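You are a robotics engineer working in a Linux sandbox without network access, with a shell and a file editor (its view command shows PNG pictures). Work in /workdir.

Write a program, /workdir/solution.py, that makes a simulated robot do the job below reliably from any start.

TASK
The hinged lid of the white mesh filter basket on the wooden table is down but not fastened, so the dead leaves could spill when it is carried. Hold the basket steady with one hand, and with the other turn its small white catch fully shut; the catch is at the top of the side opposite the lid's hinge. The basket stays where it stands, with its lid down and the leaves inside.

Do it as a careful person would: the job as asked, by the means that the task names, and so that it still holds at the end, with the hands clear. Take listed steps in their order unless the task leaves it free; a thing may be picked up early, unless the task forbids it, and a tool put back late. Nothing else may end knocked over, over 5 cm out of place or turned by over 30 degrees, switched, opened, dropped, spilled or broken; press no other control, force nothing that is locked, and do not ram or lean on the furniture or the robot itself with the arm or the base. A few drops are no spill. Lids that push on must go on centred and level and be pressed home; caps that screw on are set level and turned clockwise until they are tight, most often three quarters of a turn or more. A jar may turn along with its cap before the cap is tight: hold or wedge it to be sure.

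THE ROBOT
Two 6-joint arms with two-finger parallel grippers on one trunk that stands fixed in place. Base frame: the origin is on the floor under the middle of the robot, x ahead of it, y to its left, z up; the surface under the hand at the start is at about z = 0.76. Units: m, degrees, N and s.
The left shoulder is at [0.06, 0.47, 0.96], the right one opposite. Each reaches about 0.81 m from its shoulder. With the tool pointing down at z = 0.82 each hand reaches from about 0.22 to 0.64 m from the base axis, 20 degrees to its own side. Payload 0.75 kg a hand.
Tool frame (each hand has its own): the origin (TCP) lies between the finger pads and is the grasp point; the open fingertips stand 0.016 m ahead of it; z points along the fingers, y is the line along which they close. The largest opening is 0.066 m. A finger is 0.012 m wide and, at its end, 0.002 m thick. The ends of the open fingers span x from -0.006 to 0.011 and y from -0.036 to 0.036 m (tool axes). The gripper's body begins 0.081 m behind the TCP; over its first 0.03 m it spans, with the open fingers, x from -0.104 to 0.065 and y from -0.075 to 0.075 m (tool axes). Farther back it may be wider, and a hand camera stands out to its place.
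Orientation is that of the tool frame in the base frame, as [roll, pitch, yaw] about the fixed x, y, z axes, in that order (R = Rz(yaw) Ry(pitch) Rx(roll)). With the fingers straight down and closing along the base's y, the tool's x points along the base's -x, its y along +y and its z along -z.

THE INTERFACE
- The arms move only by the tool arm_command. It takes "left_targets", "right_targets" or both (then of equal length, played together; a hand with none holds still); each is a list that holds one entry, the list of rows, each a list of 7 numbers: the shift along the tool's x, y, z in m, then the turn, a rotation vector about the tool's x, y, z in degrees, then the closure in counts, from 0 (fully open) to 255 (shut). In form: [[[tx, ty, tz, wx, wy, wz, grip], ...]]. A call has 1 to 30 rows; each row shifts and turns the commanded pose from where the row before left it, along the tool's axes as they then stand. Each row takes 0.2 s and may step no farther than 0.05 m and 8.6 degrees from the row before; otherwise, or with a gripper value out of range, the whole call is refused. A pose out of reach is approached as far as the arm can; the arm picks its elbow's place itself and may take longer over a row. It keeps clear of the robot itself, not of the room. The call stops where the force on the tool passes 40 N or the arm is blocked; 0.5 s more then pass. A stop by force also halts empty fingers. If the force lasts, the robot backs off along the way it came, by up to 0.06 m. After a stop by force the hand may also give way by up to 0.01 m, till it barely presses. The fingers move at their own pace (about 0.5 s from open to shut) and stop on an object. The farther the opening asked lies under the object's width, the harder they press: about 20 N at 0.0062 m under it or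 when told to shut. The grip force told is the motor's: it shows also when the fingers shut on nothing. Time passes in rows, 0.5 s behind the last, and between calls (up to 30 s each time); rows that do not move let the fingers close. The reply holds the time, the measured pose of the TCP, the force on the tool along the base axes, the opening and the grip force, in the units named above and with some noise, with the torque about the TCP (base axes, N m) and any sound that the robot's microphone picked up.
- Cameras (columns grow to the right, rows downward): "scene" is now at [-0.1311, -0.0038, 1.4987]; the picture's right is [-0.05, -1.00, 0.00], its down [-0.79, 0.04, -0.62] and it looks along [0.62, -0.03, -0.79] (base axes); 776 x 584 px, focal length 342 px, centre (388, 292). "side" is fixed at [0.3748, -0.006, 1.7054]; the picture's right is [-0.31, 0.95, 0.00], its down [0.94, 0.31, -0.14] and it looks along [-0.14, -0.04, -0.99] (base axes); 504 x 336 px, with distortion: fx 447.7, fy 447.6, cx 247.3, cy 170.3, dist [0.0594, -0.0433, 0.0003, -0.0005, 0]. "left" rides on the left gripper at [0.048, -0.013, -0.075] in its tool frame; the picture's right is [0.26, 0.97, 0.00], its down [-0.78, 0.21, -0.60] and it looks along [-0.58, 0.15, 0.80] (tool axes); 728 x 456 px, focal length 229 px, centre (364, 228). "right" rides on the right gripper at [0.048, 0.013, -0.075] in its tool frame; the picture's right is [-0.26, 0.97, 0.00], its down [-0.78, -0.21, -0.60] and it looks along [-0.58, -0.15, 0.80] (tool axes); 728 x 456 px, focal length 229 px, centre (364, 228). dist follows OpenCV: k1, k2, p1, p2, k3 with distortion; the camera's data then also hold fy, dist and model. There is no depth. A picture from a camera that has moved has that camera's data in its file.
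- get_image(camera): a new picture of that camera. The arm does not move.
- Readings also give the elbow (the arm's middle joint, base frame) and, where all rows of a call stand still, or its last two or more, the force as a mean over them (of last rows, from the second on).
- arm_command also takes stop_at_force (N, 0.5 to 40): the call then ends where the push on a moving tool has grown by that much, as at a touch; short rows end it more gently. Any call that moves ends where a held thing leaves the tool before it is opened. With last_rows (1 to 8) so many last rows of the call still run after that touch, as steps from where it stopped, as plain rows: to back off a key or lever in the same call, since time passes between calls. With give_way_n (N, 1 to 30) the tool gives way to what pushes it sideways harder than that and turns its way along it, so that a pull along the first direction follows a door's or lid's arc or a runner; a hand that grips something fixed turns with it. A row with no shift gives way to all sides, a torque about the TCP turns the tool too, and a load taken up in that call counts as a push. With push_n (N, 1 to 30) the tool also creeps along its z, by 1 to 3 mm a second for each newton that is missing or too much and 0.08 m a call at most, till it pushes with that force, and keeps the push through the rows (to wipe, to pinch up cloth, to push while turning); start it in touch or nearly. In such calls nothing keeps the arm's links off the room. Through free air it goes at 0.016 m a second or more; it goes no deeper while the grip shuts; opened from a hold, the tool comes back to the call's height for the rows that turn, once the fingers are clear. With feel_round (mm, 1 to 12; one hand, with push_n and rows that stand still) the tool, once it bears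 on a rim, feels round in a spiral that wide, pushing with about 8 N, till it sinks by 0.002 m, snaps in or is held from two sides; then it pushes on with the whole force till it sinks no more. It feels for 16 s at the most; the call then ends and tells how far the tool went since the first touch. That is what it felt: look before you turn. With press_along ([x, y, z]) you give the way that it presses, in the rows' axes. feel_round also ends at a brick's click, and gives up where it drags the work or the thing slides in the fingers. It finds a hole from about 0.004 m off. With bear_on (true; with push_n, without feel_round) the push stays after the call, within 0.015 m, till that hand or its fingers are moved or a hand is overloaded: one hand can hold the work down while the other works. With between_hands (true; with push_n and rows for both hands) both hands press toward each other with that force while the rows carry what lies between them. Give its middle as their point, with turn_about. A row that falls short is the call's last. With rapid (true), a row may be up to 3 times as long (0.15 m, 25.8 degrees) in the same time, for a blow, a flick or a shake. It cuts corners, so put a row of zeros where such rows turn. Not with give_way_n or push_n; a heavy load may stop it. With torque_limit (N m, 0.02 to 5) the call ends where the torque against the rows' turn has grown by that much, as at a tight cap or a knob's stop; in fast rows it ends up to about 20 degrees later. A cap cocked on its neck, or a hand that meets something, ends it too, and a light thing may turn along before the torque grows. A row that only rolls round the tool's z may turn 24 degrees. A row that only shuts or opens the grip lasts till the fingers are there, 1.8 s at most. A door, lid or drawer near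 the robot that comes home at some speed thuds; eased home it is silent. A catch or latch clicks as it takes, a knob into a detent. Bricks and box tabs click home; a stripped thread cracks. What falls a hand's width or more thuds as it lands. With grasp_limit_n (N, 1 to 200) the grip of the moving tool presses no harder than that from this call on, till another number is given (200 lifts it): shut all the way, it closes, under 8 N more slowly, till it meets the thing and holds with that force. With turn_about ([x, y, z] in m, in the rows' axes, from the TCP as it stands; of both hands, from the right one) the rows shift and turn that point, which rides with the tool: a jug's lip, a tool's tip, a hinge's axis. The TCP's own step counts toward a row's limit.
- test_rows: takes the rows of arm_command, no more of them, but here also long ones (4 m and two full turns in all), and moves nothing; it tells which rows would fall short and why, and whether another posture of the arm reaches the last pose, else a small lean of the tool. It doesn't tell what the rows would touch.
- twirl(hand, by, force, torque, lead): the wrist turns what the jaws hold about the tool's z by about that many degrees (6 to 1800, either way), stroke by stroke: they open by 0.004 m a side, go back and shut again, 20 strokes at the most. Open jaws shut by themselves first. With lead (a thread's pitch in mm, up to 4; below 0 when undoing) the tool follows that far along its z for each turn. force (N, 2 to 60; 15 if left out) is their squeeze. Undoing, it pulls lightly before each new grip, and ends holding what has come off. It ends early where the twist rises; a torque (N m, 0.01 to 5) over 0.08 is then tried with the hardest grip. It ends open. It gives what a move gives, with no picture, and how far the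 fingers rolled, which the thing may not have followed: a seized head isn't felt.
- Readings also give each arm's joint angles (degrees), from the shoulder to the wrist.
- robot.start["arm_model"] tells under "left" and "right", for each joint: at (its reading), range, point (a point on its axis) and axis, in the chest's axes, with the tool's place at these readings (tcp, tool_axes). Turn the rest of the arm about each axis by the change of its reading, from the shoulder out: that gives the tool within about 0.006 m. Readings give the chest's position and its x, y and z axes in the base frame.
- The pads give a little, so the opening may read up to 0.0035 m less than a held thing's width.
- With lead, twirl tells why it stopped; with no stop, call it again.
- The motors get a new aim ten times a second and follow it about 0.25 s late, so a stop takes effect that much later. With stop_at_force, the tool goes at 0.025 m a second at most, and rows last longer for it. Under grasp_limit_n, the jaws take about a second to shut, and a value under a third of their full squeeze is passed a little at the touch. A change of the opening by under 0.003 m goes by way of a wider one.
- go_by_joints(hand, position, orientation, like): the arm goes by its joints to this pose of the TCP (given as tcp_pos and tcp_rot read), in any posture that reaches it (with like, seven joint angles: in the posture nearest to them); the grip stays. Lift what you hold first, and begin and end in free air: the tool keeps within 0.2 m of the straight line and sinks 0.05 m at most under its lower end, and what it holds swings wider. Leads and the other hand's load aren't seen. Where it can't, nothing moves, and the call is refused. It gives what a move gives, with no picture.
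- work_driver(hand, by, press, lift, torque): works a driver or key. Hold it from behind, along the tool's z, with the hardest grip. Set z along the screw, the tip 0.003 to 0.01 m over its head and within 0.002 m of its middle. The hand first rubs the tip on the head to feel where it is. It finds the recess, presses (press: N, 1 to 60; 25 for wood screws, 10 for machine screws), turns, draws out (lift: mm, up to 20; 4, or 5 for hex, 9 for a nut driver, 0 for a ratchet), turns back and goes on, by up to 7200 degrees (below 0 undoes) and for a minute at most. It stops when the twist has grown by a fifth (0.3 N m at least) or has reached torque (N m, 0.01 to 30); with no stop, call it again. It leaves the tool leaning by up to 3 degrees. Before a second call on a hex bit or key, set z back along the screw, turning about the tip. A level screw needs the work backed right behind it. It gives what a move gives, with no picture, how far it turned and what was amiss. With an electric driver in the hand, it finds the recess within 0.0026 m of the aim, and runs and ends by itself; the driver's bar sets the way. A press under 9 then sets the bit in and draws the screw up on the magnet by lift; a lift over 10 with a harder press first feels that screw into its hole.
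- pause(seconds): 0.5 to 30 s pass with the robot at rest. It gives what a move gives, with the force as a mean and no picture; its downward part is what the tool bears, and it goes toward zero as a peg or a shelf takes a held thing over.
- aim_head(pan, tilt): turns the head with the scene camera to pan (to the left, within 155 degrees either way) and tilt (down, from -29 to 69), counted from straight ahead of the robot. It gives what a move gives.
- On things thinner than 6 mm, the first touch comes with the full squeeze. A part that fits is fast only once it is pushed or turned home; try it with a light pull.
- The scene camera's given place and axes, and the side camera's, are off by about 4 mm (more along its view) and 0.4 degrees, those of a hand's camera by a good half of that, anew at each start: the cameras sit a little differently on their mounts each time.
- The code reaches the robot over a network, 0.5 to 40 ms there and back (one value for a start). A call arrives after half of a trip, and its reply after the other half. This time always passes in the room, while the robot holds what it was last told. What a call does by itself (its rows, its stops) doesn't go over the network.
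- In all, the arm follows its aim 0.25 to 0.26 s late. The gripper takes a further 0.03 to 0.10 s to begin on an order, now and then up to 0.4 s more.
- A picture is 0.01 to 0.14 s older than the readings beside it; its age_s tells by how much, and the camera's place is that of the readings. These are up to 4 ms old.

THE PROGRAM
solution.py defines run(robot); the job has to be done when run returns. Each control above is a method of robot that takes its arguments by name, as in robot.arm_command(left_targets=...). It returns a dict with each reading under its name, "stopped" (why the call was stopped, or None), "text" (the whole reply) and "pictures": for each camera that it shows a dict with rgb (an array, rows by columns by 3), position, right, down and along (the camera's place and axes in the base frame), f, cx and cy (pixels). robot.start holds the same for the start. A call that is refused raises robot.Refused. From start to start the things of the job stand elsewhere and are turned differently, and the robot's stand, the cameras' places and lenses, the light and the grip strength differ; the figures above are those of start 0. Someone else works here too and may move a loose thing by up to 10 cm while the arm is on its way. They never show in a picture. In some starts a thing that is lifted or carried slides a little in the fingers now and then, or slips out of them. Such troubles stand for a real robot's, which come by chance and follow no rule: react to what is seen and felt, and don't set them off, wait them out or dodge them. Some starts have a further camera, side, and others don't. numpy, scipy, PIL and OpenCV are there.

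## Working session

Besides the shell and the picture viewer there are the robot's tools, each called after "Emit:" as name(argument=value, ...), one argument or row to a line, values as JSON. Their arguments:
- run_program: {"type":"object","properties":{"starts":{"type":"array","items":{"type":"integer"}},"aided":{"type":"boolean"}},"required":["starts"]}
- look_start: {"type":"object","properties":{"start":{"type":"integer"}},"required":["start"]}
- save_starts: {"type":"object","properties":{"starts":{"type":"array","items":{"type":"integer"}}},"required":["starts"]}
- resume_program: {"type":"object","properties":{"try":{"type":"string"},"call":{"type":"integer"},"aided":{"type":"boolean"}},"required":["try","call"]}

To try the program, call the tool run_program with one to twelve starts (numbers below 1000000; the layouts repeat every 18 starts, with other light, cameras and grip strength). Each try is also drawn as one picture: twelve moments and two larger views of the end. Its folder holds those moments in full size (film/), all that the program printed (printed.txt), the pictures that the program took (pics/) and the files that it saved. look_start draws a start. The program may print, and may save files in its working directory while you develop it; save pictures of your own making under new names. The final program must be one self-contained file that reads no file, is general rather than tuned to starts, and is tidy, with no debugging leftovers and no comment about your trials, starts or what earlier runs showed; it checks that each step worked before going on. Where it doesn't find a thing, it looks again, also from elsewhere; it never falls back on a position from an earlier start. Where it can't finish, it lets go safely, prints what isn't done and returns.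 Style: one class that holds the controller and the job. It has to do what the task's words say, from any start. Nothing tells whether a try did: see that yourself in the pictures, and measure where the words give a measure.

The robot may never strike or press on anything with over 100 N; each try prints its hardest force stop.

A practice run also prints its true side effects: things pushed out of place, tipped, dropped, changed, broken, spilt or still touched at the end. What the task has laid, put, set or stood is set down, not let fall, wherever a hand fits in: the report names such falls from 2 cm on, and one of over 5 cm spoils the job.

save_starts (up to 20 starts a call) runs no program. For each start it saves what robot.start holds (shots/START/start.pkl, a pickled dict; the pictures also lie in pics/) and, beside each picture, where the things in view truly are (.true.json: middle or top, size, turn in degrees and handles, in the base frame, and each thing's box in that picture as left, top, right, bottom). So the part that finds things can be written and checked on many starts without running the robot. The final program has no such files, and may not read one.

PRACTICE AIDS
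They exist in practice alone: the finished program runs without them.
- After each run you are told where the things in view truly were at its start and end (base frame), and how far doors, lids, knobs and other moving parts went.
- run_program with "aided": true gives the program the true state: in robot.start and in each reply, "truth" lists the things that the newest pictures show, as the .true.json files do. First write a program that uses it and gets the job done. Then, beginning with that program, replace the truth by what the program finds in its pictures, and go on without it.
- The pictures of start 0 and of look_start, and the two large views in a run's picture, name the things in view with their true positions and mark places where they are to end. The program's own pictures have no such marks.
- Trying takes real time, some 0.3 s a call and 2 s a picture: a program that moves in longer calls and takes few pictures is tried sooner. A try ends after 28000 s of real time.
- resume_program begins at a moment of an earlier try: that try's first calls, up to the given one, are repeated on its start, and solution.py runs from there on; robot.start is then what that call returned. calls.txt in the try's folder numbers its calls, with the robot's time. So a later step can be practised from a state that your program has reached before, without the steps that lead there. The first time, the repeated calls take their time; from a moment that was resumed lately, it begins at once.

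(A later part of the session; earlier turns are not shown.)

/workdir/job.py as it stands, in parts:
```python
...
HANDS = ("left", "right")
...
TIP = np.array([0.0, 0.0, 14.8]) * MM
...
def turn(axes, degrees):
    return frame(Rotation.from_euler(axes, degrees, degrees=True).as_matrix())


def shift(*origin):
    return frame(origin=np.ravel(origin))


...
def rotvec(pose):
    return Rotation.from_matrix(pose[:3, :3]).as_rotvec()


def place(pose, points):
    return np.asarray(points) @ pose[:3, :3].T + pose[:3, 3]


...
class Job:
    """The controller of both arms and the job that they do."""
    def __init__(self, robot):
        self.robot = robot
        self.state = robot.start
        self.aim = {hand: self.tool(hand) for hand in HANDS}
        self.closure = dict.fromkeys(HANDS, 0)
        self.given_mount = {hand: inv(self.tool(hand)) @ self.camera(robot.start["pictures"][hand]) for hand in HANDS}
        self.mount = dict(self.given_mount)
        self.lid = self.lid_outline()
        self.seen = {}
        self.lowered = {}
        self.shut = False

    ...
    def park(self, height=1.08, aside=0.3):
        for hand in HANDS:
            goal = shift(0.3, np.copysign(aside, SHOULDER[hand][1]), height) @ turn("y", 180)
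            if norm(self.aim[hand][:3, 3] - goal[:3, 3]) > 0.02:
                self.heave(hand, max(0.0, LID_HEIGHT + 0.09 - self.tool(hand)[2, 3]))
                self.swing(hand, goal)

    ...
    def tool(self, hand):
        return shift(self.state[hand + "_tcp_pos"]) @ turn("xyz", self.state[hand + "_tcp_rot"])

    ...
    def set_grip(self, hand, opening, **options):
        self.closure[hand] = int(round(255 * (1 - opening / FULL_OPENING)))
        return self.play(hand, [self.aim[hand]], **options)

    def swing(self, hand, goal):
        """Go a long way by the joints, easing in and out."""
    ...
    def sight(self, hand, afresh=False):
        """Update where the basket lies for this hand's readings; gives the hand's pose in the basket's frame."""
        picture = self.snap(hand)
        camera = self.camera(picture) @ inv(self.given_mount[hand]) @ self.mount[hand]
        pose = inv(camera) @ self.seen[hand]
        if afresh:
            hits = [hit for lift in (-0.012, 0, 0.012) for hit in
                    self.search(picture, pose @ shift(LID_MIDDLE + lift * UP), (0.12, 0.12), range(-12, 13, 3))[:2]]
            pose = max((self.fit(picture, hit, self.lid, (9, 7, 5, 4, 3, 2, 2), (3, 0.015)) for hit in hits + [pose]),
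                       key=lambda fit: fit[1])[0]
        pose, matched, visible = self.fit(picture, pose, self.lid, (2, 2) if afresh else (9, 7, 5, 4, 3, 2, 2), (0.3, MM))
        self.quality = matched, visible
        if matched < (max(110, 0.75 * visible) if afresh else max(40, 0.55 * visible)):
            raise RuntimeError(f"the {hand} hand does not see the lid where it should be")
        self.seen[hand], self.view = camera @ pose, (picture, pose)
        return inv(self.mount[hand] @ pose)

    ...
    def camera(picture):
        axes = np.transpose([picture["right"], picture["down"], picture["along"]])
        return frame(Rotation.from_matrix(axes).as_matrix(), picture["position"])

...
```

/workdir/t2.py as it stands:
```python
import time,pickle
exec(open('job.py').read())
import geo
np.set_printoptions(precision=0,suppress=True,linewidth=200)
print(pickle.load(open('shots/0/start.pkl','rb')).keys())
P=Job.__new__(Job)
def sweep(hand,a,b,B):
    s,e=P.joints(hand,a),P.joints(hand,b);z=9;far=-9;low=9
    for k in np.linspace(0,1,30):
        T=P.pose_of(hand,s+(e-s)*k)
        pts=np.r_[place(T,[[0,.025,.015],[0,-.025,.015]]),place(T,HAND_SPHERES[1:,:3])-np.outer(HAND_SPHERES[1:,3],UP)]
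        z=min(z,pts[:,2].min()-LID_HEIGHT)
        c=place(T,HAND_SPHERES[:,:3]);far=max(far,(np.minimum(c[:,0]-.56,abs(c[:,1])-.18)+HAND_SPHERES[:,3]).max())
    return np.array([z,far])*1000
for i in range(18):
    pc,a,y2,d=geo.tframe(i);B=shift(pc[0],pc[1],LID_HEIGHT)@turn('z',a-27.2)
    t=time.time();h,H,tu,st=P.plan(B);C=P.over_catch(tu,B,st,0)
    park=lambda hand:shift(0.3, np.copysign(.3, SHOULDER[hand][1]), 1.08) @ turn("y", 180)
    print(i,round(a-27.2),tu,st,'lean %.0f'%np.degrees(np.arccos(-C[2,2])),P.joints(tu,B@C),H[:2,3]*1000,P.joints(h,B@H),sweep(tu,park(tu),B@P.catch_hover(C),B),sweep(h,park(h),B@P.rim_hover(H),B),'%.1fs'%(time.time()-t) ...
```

```bash
cd /workdir && grep -n "mount\|get_image" core.py dev.py | head -40; ls runs/011_start0 runs/011_start0/pics | head -30; head -c 1500 runs/011_start0/calls.txt; cat runs/011_start0/pics/$(ls runs/011_start0/pics | grep json | sed -n 8p)
```

```text
core.py:84:        self.mount = {hand: inv(self.tool(hand)) @ self.camera(robot.start["pictures"][hand]) for hand in HANDS}
core.py:197:        return self.prepare(self.robot.get_image(camera=name)["pictures"][name])
core.py:286:        pose, matched, _ = self.fit(picture, inv(self.mount[hand]), outline, (24, 16, 10, 6, 3, 2), (0.1, 3 * MM), dark=True)
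core.py:287:        self.mount[hand] = inv(pose)
dev.py:7:        self.nominal = dict(self.mount)
dev.py:20:        cam = self.camera(p) @ inv(self.nominal[hand]) @ self.mount[hand]
dev.py:26:        rel = inv(T) @ inv(self.mount[hand])
dev.py:28:        self.rec.append(dict(tag=tag, hand=hand, T=T, mount=self.mount[hand], width=self.state[hand + "_gripper_width"], pic={k: p[k] for k in ("rgb", "f", "cx", "cy")}, truth=self.state.get("truth")))
runs/011_start0:
calls.txt
film
film.png
pics
printed.txt
rec.pkl
solution.py

runs/011_start0/pics:
000_left.json
000_left.png
000_right.json
000_right.png
000_scene.json
000_scene.png
000_side.json
000_side.png
006_scene.json
006_scene.png
010_right.json
010_right.png
015_left.json
015_left.png
016_right.json
016_right.png
019_right.json
019_right.png
024_right.json
024_right.png
1 1.0 s arm_command
2 3.4 s arm_command
3 4.2 s arm_command
4 6.9 s arm_command
5 7.0 s get_image
6 11.1 s arm_command
7 14.3 s arm_command
8 14.3 s get_image
9 16.1 s arm_command
10 22.9 s arm_command
11 24.8 s arm_command
12 24.9 s get_image
13 25.6 s get_image
14 29.2 s arm_command
15 29.2 s get_image
16 31.5 s arm_command
17 32.9 s arm_command
18 34.2 s arm_command
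19 34.2 s get_image
20 35.7 s arm_command
21 37.1 s arm_command
22 38.4 s arm_command
23 39.8 s arm_command
24 41.1 s arm_command
25 41.2 s get_image
26 42.2 s arm_command
27 42.3 s get_image
28 43.6 s arm_command
29 43.6 s get_image
30 43.8 s get_image
31 45.5 s arm_command
32 47.5 s arm_command
33 47.5 s get_image
34 49.6 s arm_command
35 51.8 s arm_command
36 51.8 s get_image
37 53.3 s arm_command
38 54.6 s arm_command
39 54.7 s get_image
40 56.4 s arm_command
41 56.4 s get_image
42 57.9 s arm_command
43 59.2 s arm_command
44 60.6 s arm_command
45 61.9 s arm_command
46 63.3 s arm_command
47 63.3 s get_image
48 64.8 s arm_command
49 64.8 s get_image
50 65.0 s get_image
51 65.2 s get_image
52 66.1 s arm_command
53 66.1 s get_image
54 67.0 s arm_command
55 67.0 s get_image
56 69.9 s arm_command
57 70.6 s arm_command
58 70.7 s get_image
59 71.8 s arm_command
60 71.8 s get_image
61 74.7 s arm_command
62 75.6 s arm_command
63 82.4 s arm_command
64 84.3 s arm_command
65 85.5 s arm_command
66 88.6 s arm_command
67 88.7 s get_image
68 92.4 s arm_command
69 95.5 s arm_command
70 95.6 s get_image
71 97.3 s arm_command
{"position": [0.335, -0.1735, 1.0684], "right": [0.2915, 0.7734, 0.5629], "down": [0.7482, -0.5511, 0.3696], "along": [0.5961, 0.3134, -0.7392], "f": 228.9, "cx": 364.0, "cy": 228.0, "age_s": 0.087}
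```

```bash
cd /workdir && cat job.py > solution.py && cat >> solution.py <<'EOF'


def run(robot):
    np.set_printoptions(precision=2, suppress=True, linewidth=200)
    J = Job(robot)
    def rep(h):
        r = robot.get_image(camera=h)
        t = J.tool(h)
        m = inv(t) @ J.camera(r["pictures"][h])
        d = m @ inv(J.given_mount[h])
        print(h, "stale: mount pos", m[:3, 3] * 1000, "rot", np.degrees(rotvec(d)), "tipshift", (place(d, TIP) - TIP) * 1000, J.state[h + "_tcp_pos"], J.state[h + "_tcp_rot"], r.get(h + "_tcp_pos"), r.get(h + "_tcp_rot"))
        return r
    r = rep("left"); print(list(r), r["text"]); rep("right")
    print({k: v for k, v in robot.start["pictures"]["left"].items() if k != "rgb"})
    J.park()
    rep("left"); rep("left"); rep("right")
    for x in (0.35, 0.45):
        J.swing("left", shift(x, 0.1, 1.0) @ turn("y", 170) @ turn("z", 100 * x))
        rep("left"); rep("left")
        J.set_grip("left", 0.02); rep("left")
EOF
```

```text
(no output)
```

Emit:
run_program(
  starts=[0],
  aided=true,
)

```text
start 0: the program ran to its end; ended at 14 s after 19 calls; force stops 0; side effects: none; picture: runs/012_start0/film.png
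truly, at the start (base frame, m): filter basket middle [0.363, -0.034, 0.839], turned 82.0 degrees; filter basket catch middle [0.366, 0.051, 0.921], turned to 0.0 degrees (shut 90.0, open 0.0); filter basket lid middle [0.361, -0.035, 0.91], turned to -0.0 degrees (shut 0.0, open 120.0); dead leaf middle [0.324, -0.063, 0.771], turned 122.0 degrees; dead leaf middle [0.389, -0.062, 0.771], turned 72.0 degrees; dead leaf middle [0.424, -0.07, 0.771], turned 102.0 degrees; dead leaf middle [0.312, 0.002, 0.771], turned 32.0 degrees; dead leaf middle [0.401, 0.002, 0.771], turned 94.0 degrees; dead leaf middle [0.435, -0.003, 0.771], turned 67.0 degrees; large o-ring middle [0.36, 0.43, 0.762], turned 90.0 degrees; rear right guide roller middle [0.587, -0.367, 0.788], turned to -0.0 degrees (shut 0.0, open 360.0); spray bottle trigger middle [0.403, 0.586, 0.985], turned to -0.0 degrees (shut 0.0, open 20.0); power switch middle [0.649, 0.372, 0.841], turned to -14.0 degrees (shut -14.0, open 14.0); control box middle [0.59, 0.45, 0.843], turned 90.0 degrees; small o-ring middle [0.42, 0.51, 0.762], turned 90.0 degrees
truly, at the end (base frame, m): filter basket middle [0.363, -0.034, 0.839], turned 82.0 degrees; filter basket catch middle [0.366, 0.051, 0.921], turned to 0.0 degrees (shut 90.0, open 0.0); filter basket lid middle [0.361, -0.035, 0.91], turned to -0.0 degrees (shut 0.0, open 120.0); dead leaf middle [0.435, -0.003, 0.771], turned 67.0 degrees; dead leaf middle [0.401, 0.002, 0.771], turned 94.0 degrees; dead leaf middle [0.312, 0.002, 0.771], turned 32.0 degrees; dead leaf middle [0.424, -0.07, 0.771], turned 102.0 degrees; dead leaf middle [0.389, -0.062, 0.771], turned 72.0 degrees; dead leaf middle [0.324, -0.063, 0.771], turned 122.0 degrees;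 small pebble middle [0.691, 0.2, 0.764], turned 90.0 degrees; power switch middle [0.649, 0.372, 0.841], turned to -14.0 degrees (shut -14.0, open 14.0); control box middle [0.59, 0.45, 0.843], turned 90.0 degrees; rear right guide roller middle [0.587, -0.367, 0.788], turned to -0.0 degrees (shut 0.0, open 360.0); large o-ring middle [0.36, 0.43, 0.762], turned 90.0 degrees; right hood latch middle [0.7, -0.436, 1.106], turned to 0.0 degrees (shut 90.0, open 0.0); test dial middle [0.656, 0.448, 0.843], turned to 0.0 degrees (shut -50.0, open 50.0)
truly, parts that move: filter basket catch turns from 90 (shut) to 0 (open) degrees: 0 at the start, 0 to 0 on the way, 0 at the end; filter basket lid turns from 0 (shut) to 120 (open) degrees: -0 at the start, -0 to -0 on the way, -0 at the end; rear right guide roller turns from 0 (shut) to 360 (open) degrees: -0 at the start, -0 to -0 on the way, -0 at the end; spray bottle trigger turns from 0 (shut) to 20 (open) degrees: -0 at the start, -0 to -0 on the way, -0 at the end; power switch turns from -14 (shut) to 14 (open) degrees: -14 at the start, -14 to -14 on the way, -14 at the end; right hood latch turns from 90 (shut) to 0 (open) degrees: 0 at the start, 0 to 0 on the way, 0 at the end; cleaner hood turns from 0 (shut) to 100 (open) degrees: 80 at the start, 80 to 80 on the way, 80 at the end; rear right wheel turns from 0 (shut) to 360 (open) degrees: -0 at the start, -0 to -0 on the way, -0 at the end
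left stale: mount pos [ 47.56 -12.14 -75.2 ] rot [ 0. -0. -0.] tipshift [-0. -0.  0.] [0.3182, 0.1555, 1.0296] [179.5, -0.5, -180.0] None None
['stopped', 'text', 'taken', 'truth', 'pictures'] taken
right stale: mount pos [ 47.43  12.91 -75.61] rot [-0. -0. -0.] tipshift [-0.  0.  0.] [0.3324, -0.1224, 1.029] [-179.4, -0.4, -180.0] None None
{'position': array([0.27, 0.14, 1.11]), 'right': array([-0.26,  0.97,  0.01]), 'down': array([0.78, 0.2 , 0.59]), 'along': array([ 0.57,  0.16, -0.81]), 'f': 228.9, 'cx': 364.0, 'cy': 228.0, 'age_s': 0.09}
left stale: mount pos [ 47.34 -11.85 -75.41] rot [-0.02  0.03  0.02] tipshift [-0.18  0.31 -0.19] [0.3017, 0.2982, 1.0781] [179.9, -0.5, 179.9] None None
left stale: mount pos [ 47.34 -11.85 -75.41] rot [-0.02  0.03  0.02] tipshift [-0.17  0.31 -0.19] [0.3017, 0.2982, 1.0781] [179.9, -0.5, 179.9] None None
right stale: mount pos [ 47.66  12.93 -75.41] rot [ 0.06 -0.04  0.05] tipshift [ 0.18 -0.11  0.15] [0.3022, -0.2976, 1.078] [179.9, -0.2, -180.0] None None
left stale: mount pos [ 47.62 -12.26 -75.37] rot [-0.03  0.07 -0.03] tipshift [ 0.18 -0.05 -0.12] [0.3484, 0.1033, 1.0025] [174.2, 8.0, 145.0] None None
left stale: mount pos [ 47.57 -12.36 -75.27] rot [-0.01  0.04 -0.01] tipshift [ 0.08 -0.18 -0.04] [0.3484, 0.1033, 1.0025] [174.2, 8.0, 145.0] None None
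left stale: mount pos [ 48.17 -12.18 -75.41] rot [-0.02  0.02 -0.04] tipshift [ 0.65  0.02 -0.2 ] [0.3493, 0.1011, 1.0024] [174.3, 8.3, 144.6] None None
left stale: mount pos [ 47.88 -12.34 -75.1 ] rot [ 0.01  0.05 -0.01] tipshift [ 0.4  -0.21  0.14] [0.4487, 0.0997, 1.002] [173.1, 7.3, 134.8] None None
left stale: mount pos [ 47.88 -12.34 -75.1 ] rot [ 0.02  0.04 -0.01] tipshift [ 0.39 -0.22  0.14] [0.4487, 0.0997, 1.002] [173.1, 7.3, 134.8] None None
left stale: mount pos [ 48.01 -12.32 -75.22] rot [ 0.03  0.04 -0.02] tipshift [ 0.52 -0.22  0.02] [0.4491, 0.0998, 1.002] [173.1, 7.3, 134.8] None None
```

```bash
cd /workdir && python - <<'EOF'
s = open('job.py').read()
s = s.replace('''        self.given_mount = {hand: inv(self.tool(hand)) @ self.camera(robot.start["pictures"][hand]) for hand in HANDS}
        self.mount = dict(self.given_mount)
''', '''        self.mount = {hand: inv(self.tool(hand)) @ self.camera(robot.start["pictures"][hand]) for hand in HANDS}
''')
s = s.replace("camera = self.camera(picture) @ inv(self.given_mount[hand]) @ self.mount[hand]", "camera = self.tool(hand) @ self.mount[hand]")
open('job.py','w').write(s)
EOF
cat job.py dbg.py > solution.py; grep -n given_mount job.py t2.py
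cat > pr.py <<'EOF'
import sys, re, glob
for pat in sys.argv[1:]:
    for d in sorted(glob.glob(pat)):
        print("==", d)
        for l in open(d + "/printed.txt"):
            l = l.rstrip()
            l = re.sub(r"seen \[.*?\] ", "", l); l = re.sub(r"\(\[.*?\], .*?\) ", "", l); l = re.sub(r" +", " ", l)
            print(l[:140])
EOF
```

```text
(no output)
```

Emit:
run_program(
  starts=[0,13,15,16],
  aided=true,
)

```text
start 0: the program ran to its end; ended at 190 s after 150 calls; force stops 0; side effects: none; picture: runs/013_start0/film.png
truly, at the start (base frame, m): filter basket middle [0.363, -0.034, 0.839], turned 82.0 degrees; filter basket catch middle [0.366, 0.051, 0.921], turned to 0.0 degrees (shut 90.0, open 0.0); filter basket lid middle [0.361, -0.035, 0.91], turned to -0.0 degrees (shut 0.0, open 120.0); dead leaf middle [0.324, -0.063, 0.771], turned 122.0 degrees; dead leaf middle [0.389, -0.062, 0.771], turned 72.0 degrees; dead leaf middle [0.424, -0.07, 0.771], turned 102.0 degrees; dead leaf middle [0.312, 0.002, 0.771], turned 32.0 degrees; dead leaf middle [0.401, 0.002, 0.771], turned 94.0 degrees; dead leaf middle [0.435, -0.003, 0.771], turned 67.0 degrees; large o-ring middle [0.36, 0.43, 0.762], turned 90.0 degrees; rear right guide roller middle [0.587, -0.367, 0.788], turned to -0.0 degrees (shut 0.0, open 360.0); spray bottle trigger middle [0.403, 0.586, 0.985], turned to -0.0 degrees (shut 0.0, open 20.0); power switch middle [0.649, 0.372, 0.841], turned to -14.0 degrees (shut -14.0, open 14.0); control box middle [0.59, 0.45, 0.843], turned 90.0 degrees; small o-ring middle [0.42, 0.51, 0.762], turned 90.0 degrees
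truly, at the end (base frame, m): filter basket middle [0.36, -0.037, 0.839], turned 85.0 degrees; filter basket catch middle [0.362, 0.045, 0.921], turned to 90.0 degrees (shut 90.0, open 0.0); spray bottle trigger middle [0.403, 0.586, 0.985], turned to -0.0 degrees (shut 0.0, open 20.0); filter basket lid middle [0.358, -0.038, 0.91], turned to 0.1 degrees (shut 0.0, open 120.0); large o-ring middle [0.36, 0.43, 0.762], turned 90.0 degrees; dead leaf middle [0.321, -0.068, 0.771], turned 125.0 degrees; small o-ring middle [0.42, 0.51, 0.762], turned 90.0 degrees; dead leaf middle [0.388, -0.063, 0.771], turned 75.0 degrees; spray bottle middle [0.39, 0.62, 0.895], turned 110.0 degrees; dead leaf middle [0.423, -0.069, 0.771], turned 105.0 degrees; control box middle [0.59, 0.45, 0.843], turned 90.0 degrees; rear right guide roller middle [0.587, -0.367, 0.788], turned to -0.0 degrees (shut 0.0, open 360.0); right hood latch middle [0.7, -0.436, 1.106], turned to 0.0 degrees (shut 90.0, open 0.0); power switch middle [0.649, 0.372, 0.841], turned to -14.0 degrees (shut -14.0, open 14.0); dead leaf middle [0.306, -0.003, 0.771], turned 35.0 degrees; cleaner hood middle [0.66, -0.545, 0.998], turned to 80.0 degrees (shut 0.0, open 100.0)
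truly, parts that move: filter basket catch turns from 90 (shut) to 0 (open) degrees: 0 at the start, 0 to 90 on the way, 90 at the end; filter basket lid turns from 0 (shut) to 120 (open) degrees: -0 at the start, -0 to 0.6 on the way, 0.1 at the end; rear right guide roller turns from 0 (shut) to 360 (open) degrees: -0 at the start, -0 to -0 on the way, -0 at the end; spray bottle trigger turns from 0 (shut) to 20 (open) degrees: -0 at the start, -0 to -0 on the way, -0 at the end; power switch turns from -14 (shut) to 14 (open) degrees: -14 at the start, -14 to -14 on the way, -14 at the end; right hood latch turns from 90 (shut) to 0 (open) degrees: 0 at the start, 0 to 0 on the way, 0 at the end; cleaner hood turns from 0 (shut) to 100 (open) degrees: 80 at the start, 80 to 80 on the way, 80 at the end; rear right wheel turns from 0 (shut) to 360 (open) degrees: -0 at the start, -0 to -0 on the way, -0 at the end
yaw 7.8 bend 66 w 11.0 F 0 seen [359.6  37.4 921.5] ([0.361, -0.036, 0.839], 84.0) CATCH 7.7
grip 23 l n1 229/253 tip [0.6 0.2 6.4] lean 10 lat 9 yaw 7.8 bend 66 w 6.1 F 0 seen [359.8  37.4 921.6] ([0.361, -0.036, 0.839], 84.0) CATCH 7.7
grip 24 l n2 218/238 tip [-0.4  0.4  3.4] lean 10 lat 9 yaw 7.9 bend 66 w 3.2 F 12 seen [359.3  38.  921.3] ([0.361, -0.035, 0.839], 84.0) CATCH 7.7
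STOP stopped in row 19 (left hand): the held thing left the tool; the commanded pose is now the measured one
done 25 l n2 64/76 tip [ 3.8 -4.8  2.6] lean 11 lat 7 yaw 87.6 bend 66 w 0.0 F 16 seen [357.7  36.9 921.5] ([0.359, -0.037, 0.839], 85.0) CATCH 0.0
gripLOST left (52, 122) ([0.357, -0.038, 0.839], 87.0) CATCH 8.6
 26 l n4 319/327 tip [ 8.1  5.7 55.8] lean 10 lat 9 yaw 6.0 bend 63 w 30.1 F 0 seen [358.9  36.1 921.4] ([0.359, -0.037, 0.839], 85.0) CATCH 8.5
ANGLE 7 0.80 ([0.359, -0.037, 0.839], 85.0) CATCH 8.5
 27 l n2 261/279 tip [-0.1 -2.  19.1] lean 10 lat 9 yaw 7.0 bend 65 w 11.6 F 0 seen [356.3  36.6 920.3] ([0.359, -0.037, 0.839], 85.0) CATCH 8.5
 28 l n2 261/278 tip [ 0.7  0.8 18.2] lean 9 lat 8 yaw 7.0 bend 65 w 11.6 F 0 seen [356.4  36.4 920.4] ([0.359, -0.037, 0.839], 85.0) CATCH 8.5
 29 l n8 242/267 tip [ 0.1 -0.2  4.1] lean 11 lat 9 yaw 7.0 bend 68 w 11.6 F 0 seen [355.5  37.  920.7] ([0.359, -0.037, 0.839], 85.0) CATCH 8.5
 30 l n5 245/270 tip [0.6 0.1 6.3] lean 10 lat 9 yaw 6.6 bend 67 w 11.6 F 0 seen [355.8  37.  920.7] ([0.359, -0.037, 0.839], 85.0) CATCH 8.5
grip 31 l n1 225/249 tip [0.4 0.1 6.6] lean 10 lat 9 yaw 6.6 bend 67 w 4.9 F 0 seen [355.9  37.  920.7] ([0.359, -0.037, 0.839], 85.0) CATCH 8.5
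grip 32 l n2 223/245 tip [-0.4 -0.3  4.5] lean 10 lat 9 yaw 7.0 bend 67 w 3.2 F 12 seen [356.3  37.  920.3] ([0.359, -0.036, 0.839], 85.0) CATCH 6.8
done 33 l n2 90/111 tip [ 0.2 -1.1  5.3] lean 10 lat 4 yaw 103.1 bend 67 w 5.0 F 13 seen [356.1  37.3 920.1] ([0.36, -0.037, 0.839], 85.0) CATCH 90.0
grip 34 l n1 124/138 tip [-0.  -1.3  5.8] lean 10 lat 4 yaw 103.9 bend 67 w 17.8 F 0 seen [356.1  37.3 919.9] ([0.36, -0.037, 0.839], 85.0) CATCH 90.0
 35 l n3 220/228 tip [ 8.7  9.6 53.5] lean 10 lat 6 yaw 89.7 bend 64 w 29.7 F 0 seen [359.7  36.6 921.4] ([0.36, -0.037, 0.839], 85.0) CATCH 90.0
ANGLE 91 0.56 ([0.36, -0.037, 0.839], 85.0) CATCH 90.0
doneLOST right (95, 194) ([0.36, -0.037, 0.839], 85.0) CATCH 90.0
gripLOST right (112, 205) ([0.36, -0.037, 0.839], 85.0) CATCH 90.0
The catch is shut, the lid is down and the basket stands 4 mm from where it was found.

start 13: the program ran to its end; ended at 664 s after 498 calls; force stops 0; side effects: none; picture: runs/013_start13/film.png
truly, at the start (base frame, m): filter basket middle [0.471, -0.142, 0.839], turned 84.0 degrees; filter basket catch middle [0.471, -0.057, 0.921], turned to 0.0 degrees (shut 90.0, open 0.0); filter basket lid middle [0.469, -0.143, 0.91], turned to -0.0 degrees (shut 0.0, open 120.0); dead leaf middle [0.433, -0.173, 0.771], turned 124.0 degrees; dead leaf middle [0.419, -0.108, 0.771], turned 34.0 degrees; dead leaf middle [0.498, -0.169, 0.771], turned 74.0 degrees; dead leaf middle [0.533, -0.176, 0.771], turned 104.0 degrees; dead leaf middle [0.508, -0.105, 0.771], turned 96.0 degrees; dead leaf middle [0.542, -0.109, 0.771], turned 69.0 degrees; rear right guide roller middle [0.587, -0.317, 0.788], turned to -0.0 degrees (shut 0.0, open 360.0); rear right wheel middle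 [0.672, -0.316, 0.835], turned to -0.0 degrees (shut 0.0, open 360.0); cleaner hood middle [0.66, -0.495, 0.998], turned to 80.0 degrees (shut 0.0, open 100.0)
truly, at the end (base frame, m): filter basket middle [0.474, -0.151, 0.839], turned 83.0 degrees; filter basket catch middle [0.475, -0.067, 0.921], turned to 14.8 degrees (shut 90.0, open 0.0); filter basket lid middle [0.472, -0.153, 0.912], turned to 1.8 degrees (shut 0.0, open 120.0); spray bottle trigger middle [0.403, 0.636, 0.985], turned to -0.0 degrees (shut 0.0, open 20.0); large o-ring middle [0.36, 0.48, 0.762], turned 90.0 degrees; dead leaf middle [0.422, -0.116, 0.771], turned 33.0 degrees; dead leaf middle [0.501, -0.179, 0.771], turned 73.0 degrees; dead leaf middle [0.536, -0.186, 0.771], turned 103.0 degrees; rear right guide roller middle [0.587, -0.317, 0.788], turned to -0.0 degrees (shut 0.0, open 360.0); right hood latch middle [0.7, -0.386, 1.106], turned to 0.0 degrees (shut 90.0, open 0.0); dead leaf middle [0.512, -0.114, 0.771], turned 96.0 degrees; cleaner hood middle [0.66, -0.495, 0.998], turned to 80.0 degrees (shut 0.0, open 100.0); small o-ring middle [0.42, 0.56, 0.762], turned 90.0 degrees; control box middle [0.59, 0.5, 0.843], turned 90.0 degrees; dead leaf middle [0.546, -0.118, 0.771], turned 69.0 degrees; power switch middle [0.649, 0.422, 0.841], turned to -14.0 degrees (shut -14.0, open 14.0)
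truly, parts that move: filter basket catch turns from 90 (shut) to 0 (open) degrees: 0 at the start, 0 to 14.8 on the way, 14.8 at the end; filter basket lid turns from 0 (shut) to 120 (open) degrees: -0 at the start, -0 to 4.2 on the way, 1.8 at the end; rear right guide roller turns from 0 (shut) to 360 (open) degrees: -0 at the start, -0 to -0 on the way, -0 at the end; rear right wheel turns from 0 (shut) to 360 (open) degrees: -0 at the start, -0 to -0 on the way, -0 at the end; cleaner hood turns from 0 (shut) to 100 (open) degrees: 80 at the start, 80 to 80 on the way, 80 at the end; power switch turns from -14 (shut) to 14 (open) degrees: -14 at the start, -14 to -14 on the way, -14 at the end; spray bottle trigger turns from 0 (shut) to 20 (open) degrees: -0 at the start, -0 to -0 on the way, -0 at the end; right hood latch turns from 90 (shut) to 0 (open) degrees: 0 at the start, 0 to 0 on the way, 0 at the end
at 29 yaw -1.3 bend 44 w 30.6 F 0 seen [476.1 -62.3 919.4] ([0.473, -0.15, 0.839], 84.0) CATCH 13.9
ANGLE 8 0.42 ([0.473, -0.15, 0.839], 84.0) CATCH 13.9
 90 l n9 258/258 tip [-1.1 -0.6 19. ] lean 36 lat 32 yaw 6.8 bend 33 w 11.4 F 0 seen [476.5 -63.5 920.6] ([0.473, -0.15, 0.839], 84.0) CATCH 13.9
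 91 l n8 248/249 tip [-1.7 -0.7  8.2] lean 36 lat 32 yaw 6.6 bend 34 w 11.4 F 0 seen [476.3 -64.  921. ] ([0.473, -0.15, 0.839], 84.0) CATCH 13.9
 92 l n8 253/253 tip [-0.5  0.5  5.4] lean 35 lat 31 yaw 7.3 bend 34 w 11.4 F 0 seen [476.9 -63.8 920.9] ([0.473, -0.15, 0.839], 84.0) CATCH 13.9
 93 l n8 251/252 tip [-1.2  0.7  6.3] lean 36 lat 32 yaw 6.6 bend 34 w 11.4 F 0 seen [477.2 -63.9 921.1] ([0.473, -0.151, 0.839], 84.0) CATCH 13.9
 94 l n7 251/253 tip [ 0.1 -0.2  6.9] lean 36 lat 31 yaw 6.7 bend 34 w 11.4 F 0 seen [477.2 -64.1 921.4] ([0.473, -0.151, 0.839], 84.0) CATCH 13.9
grip 95 l n1 241/243 tip [-0.3  0.2  7. ] lean 36 lat 32 yaw 7.0 bend 34 w 6.5 F 0 seen [477.3 -64.  921.5] ([0.473, -0.151, 0.839], 84.0) CATCH 13.9
grip 96 l n2 219/235 tip [ 0.7 -0.2  5.2] lean 35 lat 31 yaw 7.4 bend 34 w 0.0 F 2 seen [477.9 -64.5 921.3] ([0.474, -0.151, 0.839], 83.0) CATCH 14.8
done 97 l n1 221/237 tip [0.6 0.  6.5] lean 35 lat 31 yaw 7.5 bend 33 w 0.0 F 3 seen [478.  -64.7 921.2] ([0.474, -0.151, 0.839], 83.0) CATCH 14.8
grip 98 l n1 238/243 tip [ 0.1 -0.4  5.9] lean 35 lat 31 yaw 7.6 bend 34 w 18.1 F 0 seen [478.  -64.5 920.7] ([0.474, -0.151, 0.839], 83.0) CATCH 14.8
 99 l n3 332/334 tip [21.6 19.7 47.9] lean 36 lat 32 yaw 7.4 bend 44 w 29.9 F 0 seen [479.3 -63.8 920.4] ([0.474, -0.151, 0.839], 83.0) CATCH 14.8
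ANGLE 0 0.20 ([0.474, -0.151, 0.839], 83.0) CATCH 14.8
 100 l n1 316/317 tip [20.3 19.5 47.9] lean 37 lat 37 yaw 43.7 bend 44 w 29.9 F 0 seen [479.2 -63.5 920.4] ([0.474, -0.151, 0.839], 83.0) CATCH 14.8
ANGLE 27 0.22 ([0.474, -0.151, 0.839], 83.0) CATCH 14.8
 101 l n1 250/256 tip [20.9 17.7 48.7] lean 37 lat 29 yaw 81.2 bend 44 w 29.9 F 0 seen [478.9 -63.3 920.6] ([0.474, -0.151, 0.839], 83.0) CATCH 14.8
ANGLE 23 0.27 ([0.474, -0.151, 0.839], 83.0) CATCH 14.8
Setback: the catch cannot be made out
done 102 r n1 123/185 tip [-162.2   47.3   -6.8] lean 35 lat 35 yaw -1.2 bend 100 w 16.2 F 12 seen [477.4 -66.6 916.6] ([0.474, -0.152, 0.839], 83.0) CATCH 14.8
grip 103 r n1 129/217 tip [-161.4   47.3   -8.4] lean 36 lat 36 yaw -1.3 bend 100 w 44.3 F 0 seen [477.9 -67.6 916.6] ([0.474, -0.151, 0.839], 83.0) CATCH 14.8
Not done: the catch was not seen fully shut.

start 15: the program ran to its end; ended at 96 s after 66 calls; force stops 0; side effects: none; picture: runs/013_start15/film.png
truly, at the start (base frame, m): filter basket middle [0.484, -0.004, 0.839], turned -33.0 degrees; filter basket catch middle [0.56, -0.043, 0.921], turned to 0.0 degrees (shut 90.0, open 0.0); filter basket lid middle [0.484, -0.002, 0.91], turned to -0.0 degrees (shut 0.0, open 120.0); dead leaf middle [0.426, -0.044, 0.771], turned -13.0 degrees; dead leaf middle [0.447, -0.016, 0.771], turned -43.0 degrees; dead leaf middle [0.475, 0.044, 0.771], turned 7.0 degrees; dead leaf middle [0.482, -0.083, 0.771], turned -48.0 degrees; dead leaf middle [0.5, -0.054, 0.771], turned -21.0 degrees; dead leaf middle [0.538, 0.026, 0.771], turned -83.0 degrees; rear right guide roller middle [0.587, -0.217, 0.788], turned to -0.0 degrees (shut 0.0, open 360.0)
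truly, at the end (base frame, m): filter basket middle [0.483, -0.003, 0.839], turned -33.0 degrees; filter basket catch middle [0.555, -0.042, 0.921], turned to 90.0 degrees (shut 90.0, open 0.0); cleaner hood middle [0.66, -0.395, 0.998], turned to 80.0 degrees (shut 0.0, open 100.0); filter basket lid middle [0.483, 0.0, 0.91], turned to -0.0 degrees (shut 0.0, open 120.0); right hood latch middle [0.7, -0.286, 1.106], turned to 0.0 degrees (shut 90.0, open 0.0); rear right guide roller middle [0.587, -0.217, 0.788], turned to -0.0 degrees (shut 0.0, open 360.0); dead leaf middle [0.481, -0.081, 0.771], turned -48.0 degrees; dead leaf middle [0.425, -0.043, 0.771], turned -13.0 degrees; large o-ring middle [0.36, 0.58, 0.762], turned 90.0 degrees; dead leaf middle [0.473, 0.045, 0.771], turned 7.0 degrees; dead leaf middle [0.5, -0.053, 0.771], turned -21.0 degrees; dead leaf middle [0.447, -0.015, 0.771], turned -43.0 degrees; rear right wheel middle [0.672, -0.216, 0.835], turned to -0.0 degrees (shut 0.0, open 360.0); left hood latch middle [0.7, -0.506, 1.106], turned to 0.0 degrees (shut 90.0, open 0.0)
truly, parts that move: filter basket catch turns from 90 (shut) to 0 (open) degrees: 0 at the start, 0 to 90 on the way, 90 at the end; filter basket lid turns from 0 (shut) to 120 (open) degrees: -0 at the start, -0 to 0.1 on the way, -0 at the end; rear right guide roller turns from 0 (shut) to 360 (open) degrees: -0 at the start, -0 to -0 on the way, -0 at the end; cleaner hood turns from 0 (shut) to 100 (open) degrees: 80 at the start, 80 to 80 on the way, 80 at the end; right hood latch turns from 90 (shut) to 0 (open) degrees: 0 at the start, 0 to 0 on the way, 0 at the end; rear right wheel turns from 0 (shut) to 360 (open) degrees: -0 at the start, -0 to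 -0 on the way, -0 at the end; front right wheel turns from 0 (shut) to 360 (open) degrees: -0 at the start, -0 to -0 on the way, -0 at the end; left hood latch turns from 90 (shut) to 0 (open) degrees: 0 at the start, 0 to 0 on the way, 0 at the end
CH 0.0
  4 l n1 321/354 tip [-161.6   48.1  -12.5] lean 35 lat 35 yaw -0.9 bend 85 w 44.2 F 0 seen [554.1 -47.5 918.3] ([0.484, -0.004, 0.839], -33.0) CATCH 0.0
grip  5 l n1 265/299 tip [-161.6   48.8  -12.9] lean 35 lat 35 yaw -1.2 bend 85 w 28.2 F 0 seen [554.2 -47.5 918.5] ([0.484, -0.004, 0.839], -33.0) CATCH 0.0
grip  6 l n1 239/275 tip [-159.4   48.9  -13.1] lean 35 lat 35 yaw -1.3 bend 85 w 15.7 F 13 seen [552.6 -46.1 918.5] ([0.483, -0.003, 0.839], -33.0) CATCH 0.0
  7 r n0 300/330 tip [-10.7 -32.1  76.4] lean 29 lat 14 yaw 2.5 bend 43 w 44.3 F 0 seen [554.5 -48.4 914.4] ([0.483, -0.003, 0.839], -33.0) CATCH 0.0
  8 r n2 272/302 tip [ -9.3 -23.1  48.4] lean 28 lat 10 yaw 0.4 bend 42 w 29.9 F 0 seen [555.2 -48.2 914.6] ([0.483, -0.003, 0.839], -33.0) CATCH 0.0
ANGLE 0 0.76 ([0.483, -0.003, 0.839], -33.0) CATCH 0.0
  9 r n9 179/220 tip [-1.8 -2.5 15.5] lean 28 lat 10 yaw -0.1 bend 36 w 10.9 F 0 seen [556.3 -48.4 915.2] ([0.483, -0.003, 0.839], -33.0) CATCH 0.0
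 10 r n4 182/219 tip [ 0.4  0.1 18.6] lean 28 lat 10 yaw 0.0 bend 33 w 10.9 F 0 seen [556.  -48.4 915.3] ([0.483, -0.003, 0.839], -33.0) CATCH 0.0
 11 r n2 154/197 tip [-0.7 -0.6  6.1] lean 27 lat 10 yaw 0.1 bend 35 w 10.9 F 0 seen [556.7 -48.5 915.6] ([0.483, -0.003, 0.839], -33.0) CATCH 0.0
grip 12 r n1 160/193 tip [-1.4 -0.2  5.7] lean 27 lat 10 yaw -0.2 bend 35 w 5.9 F 28 seen [557.  -48.3 915.6] ([0.483, -0.003, 0.839], -33.0) CATCH 1.0
grip 13 r n2 153/190 tip [-1.3 -0.2  5.7] lean 28 lat 10 yaw -0.5 bend 35 w 5.9 F 28 seen [557.5 -47.5 915.4] ([0.483, -0.003, 0.839], -33.0) CATCH 0.8
done 14 r n2 117/141 tip [2.1 0.8 4.8] lean 28 lat 24 yaw 102.9 bend 35 w 10.0 F 15 seen [556.5 -47.5 916.3] ([0.483, -0.003, 0.839], -33.0) CATCH 90.0
grip 15 r n1 111/142 tip [ 0.1 -0.5  2.7] lean 28 lat 24 yaw 103.5 bend 36 w 17.8 F 0 seen [556.4 -47.8 916.2] ([0.483, -0.003, 0.839], -33.0) CATCH 90.0
 16 r n3 180/184 tip [ -6.9 -23.4  53.3] lean 29 lat 27 yaw 89.4 bend 42 w 30.0 F 0 seen [555.5 -47.3 914.8] ([0.483, -0.003, 0.839], -33.0) CATCH 90.0
ANGLE 91 0.77 ([0.483, -0.003, 0.839], -33.0) CATCH 90.0
done 17 l n1 238/274 tip [-159.6   48.7  -12.9] lean 35 lat 35 yaw -1.3 bend 85 w 15.6 F 13 seen [553.6 -45.3 918.4] ([0.483, -0.003, 0.839], -33.0) CATCH 90.0
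grip 18 l n1 320/353 tip [-160.    48.7  -13.4] lean 35 lat 35 yaw -1.3 bend 85 w 43.4 F 0 seen [553.4 -45.4 918.5] ([0.483, -0.003, 0.839], -33.0) CATCH 90.0
The catch is shut, the lid is down and the basket stands 1 mm from where it was found.

start 16: the program ran to its end; ended at 1040 s after 797 calls; force stops 0; side effects: none; picture: runs/013_start16/film.png
truly, at the start (base frame, m): filter basket middle [0.546, 0.008, 0.839], turned -76.0 degrees; filter basket catch middle [0.574, -0.072, 0.921], turned to 0.0 degrees (shut 90.0, open 0.0); filter basket lid middle [0.547, 0.01, 0.91], turned to -0.0 degrees (shut 0.0, open 120.0); dead leaf middle [0.476, 0.019, 0.771], turned -56.0 degrees; dead leaf middle [0.511, 0.025, 0.771], turned -86.0 degrees; dead leaf middle [0.49, -0.047, 0.771], turned -91.0 degrees; dead leaf middle [0.572, 0.05, 0.771], turned -36.0 degrees; dead leaf middle [0.523, -0.039, 0.771], turned -64.0 degrees; right hood latch middle [0.7, -0.286, 1.106], turned to 0.0 degrees (shut 90.0, open 0.0); dead leaf middle [0.606, -0.007, 0.771], turned -126.0 degrees; cleaner hood middle [0.66, -0.395, 0.998], turned to 80.0 degrees (shut 0.0, open 100.0); rear right guide roller middle [0.587, -0.217, 0.788], turned to -0.0 degrees (shut 0.0, open 360.0)
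truly, at the end (base frame, m): filter basket middle [0.552, 0.012, 0.839], turned -74.0 degrees; filter basket catch middle [0.584, -0.066, 0.921], turned to 12.2 degrees (shut 90.0, open 0.0); cleaner hood middle [0.66, -0.395, 0.998], turned to 80.0 degrees (shut 0.0, open 100.0); right hood latch middle [0.7, -0.286, 1.106], turned to 0.0 degrees (shut 90.0, open 0.0); rear right guide roller middle [0.587, -0.217, 0.788], turned to -0.0 degrees (shut 0.0, open 360.0); filter basket lid middle [0.554, 0.014, 0.913], turned to 2.3 degrees (shut 0.0, open 120.0); large o-ring middle [0.36, 0.58, 0.762], turned 90.0 degrees; dead leaf middle [0.499, -0.047, 0.771], turned -88.0 degrees; rear right wheel middle [0.672, -0.215, 0.835], turned to -0.0 degrees (shut 0.0, open 360.0)
truly, parts that move: filter basket catch turns from 90 (shut) to 0 (open) degrees: 0 at the start, 0 to 14.9 on the way, 12.2 at the end; filter basket lid turns from 0 (shut) to 120 (open) degrees: -0 at the start, -0 to 2.6 on the way, 2.3 at the end; right hood latch turns from 90 (shut) to 0 (open) degrees: 0 at the start, 0 to 0 on the way, 0 at the end; cleaner hood turns from 0 (shut) to 100 (open) degrees: 80 at the start, 80 to 80 on the way, 80 at the end; rear right guide roller turns from 0 (shut) to 360 (open) degrees: -0 at the start, -0 to -0 on the way, -0 at the end; left hood latch turns from 90 (shut) to 0 (open) degrees: 0 at the start, 0 to 0 on the way, 0 at the end; rear right wheel turns from 0 (shut) to 360 (open) degrees: -0 at the start, -0 to -0 on the way, -0 at the end; front right wheel turns from 0 (shut) to 360 (open) degrees: -0 at the start, -0 to -0 on the way, -0 at the end
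its place
plan [584.4 -63. ] -69 left [-170.1  -35.7    0.1] right (-1, 0, 0)
 135 l n6 312/314 tip [-181.9  -32.4   74.3] lean 33 lat 33 yaw -3.3 bend 68 w 43.7 F 0 seen [587.1 -64.  929.9] ([0.552, 0.012, 0.839], -74.0) CATCH 12.2
 136 r n2 310/314 tip [ 16.8 -31.1  67.8] lean 28 lat 6 yaw 0.7 bend 44 w 43.7 F 0 seen [577.  -59.3 933. ] ([0.552, 0.012, 0.839], -74.0) CATCH 12.2
 137 l n0 309/316 tip [-181.   -31.    74.7] lean 33 lat 33 yaw -3.4 bend 68 w 43.7 F 0 seen [587.  -63.6 929.8] ([0.552, 0.012, 0.839], -74.0) CATCH 12.2
 138 l n8 274/276 tip [-158.7  -34.9   19.9] lean 36 lat 36 yaw -0.8 bend 71 w 43.7 F 0 seen [588.9 -61.6 929. ] ([0.552, 0.012, 0.839], -74.0) CATCH 12.2
 139 l n8 282/284 tip [-158.   -33.8   22.4] lean 36 lat 36 yaw -0.3 bend 71 w 43.7 F 0 seen [588.7 -61.6 929. ] ([0.552, 0.012, 0.839], -74.0) CATCH 12.2
 140 l n8 273/275 tip [-159.8  -34.4   19.3] lean 36 lat 36 yaw -0.3 bend 71 w 43.7 F 0 seen [589.1 -61.4 928.9] ([0.552, 0.012, 0.839], -74.0) CATCH 12.2
 141 l n8 273/277 tip [-159.9  -33.    19.5] lean 36 lat 36 yaw -0.2 bend 71 w 43.7 F 0 seen [589.  -61.3 929.1] ([0.552, 0.012, 0.839], -74.0) CATCH 12.2
 142 l n8 271/275 tip [-161.4  -33.8   17.1] lean 36 lat 36 yaw -0.2 bend 72 w 43.7 F 0 seen [589.2 -61.2 928.9] ([0.552, 0.012, 0.839], -74.0) CATCH 12.2
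 143 l n8 250/262 tip [-159.2  -34.6   -9.6] lean 36 lat 36 yaw -0.4 bend 74 w 43.7 F 0 seen [590.4 -60.1 928.6] ([0.552, 0.012, 0.839], -74.0) CATCH 12.2
 144 l n8 243/260 tip [-160.4  -32.9  -10.6] lean 36 lat 36 yaw -0.5 bend 74 w 43.7 F 0 seen [590.5 -60.1 928.6] ([0.552, 0.012, 0.839], -74.0) CATCH 12.2
 145 l n8 239/261 tip [-160.5  -32.4  -10.7] lean 36 lat 36 yaw -0.2 bend 74 w 43.7 F 0 seen [590.6 -59.7 928.6] ([0.552, 0.012, 0.839], -74.0) CATCH 12.2
 146 l n8 232/262 tip [-162.   -33.3  -12.9] lean 36 lat 36 yaw -0.3 bend 74 w 43.7 F 0 seen [590.6 -59.8 928.4] ([0.552, 0.012, 0.839], -74.0) CATCH 12.2
 147 l n8 236/262 tip [-160.4  -32.8  -10.6] lean 36 lat 36 yaw -0.3 bend 74 w 43.7 F 0 seen [590.4 -59.8 928.7] ([0.552, 0.012, 0.839], -74.0) CATCH 12.2
Setback: the left hand does not get to its place
done 148 l n1 239/263 tip [-160.6  -32.8  -10.8] lean 36 lat 36 yaw -0.3 bend 74 w 43.7 F 0 seen [590.3 -59.9 928.5] ([0.552, 0.012, 0.839], -74.0) CATCH 12.2
grip 149 l n1 242/264 tip [-160.6  -33.   -10.9] lean 36 lat 36 yaw -0.3 bend 74 w 43.7 F 0 seen [590.4 -59.9 928.5] ([0.552, 0.012, 0.839], -74.0) CATCH 12.2
Not done: the catch was not seen fully shut.
```

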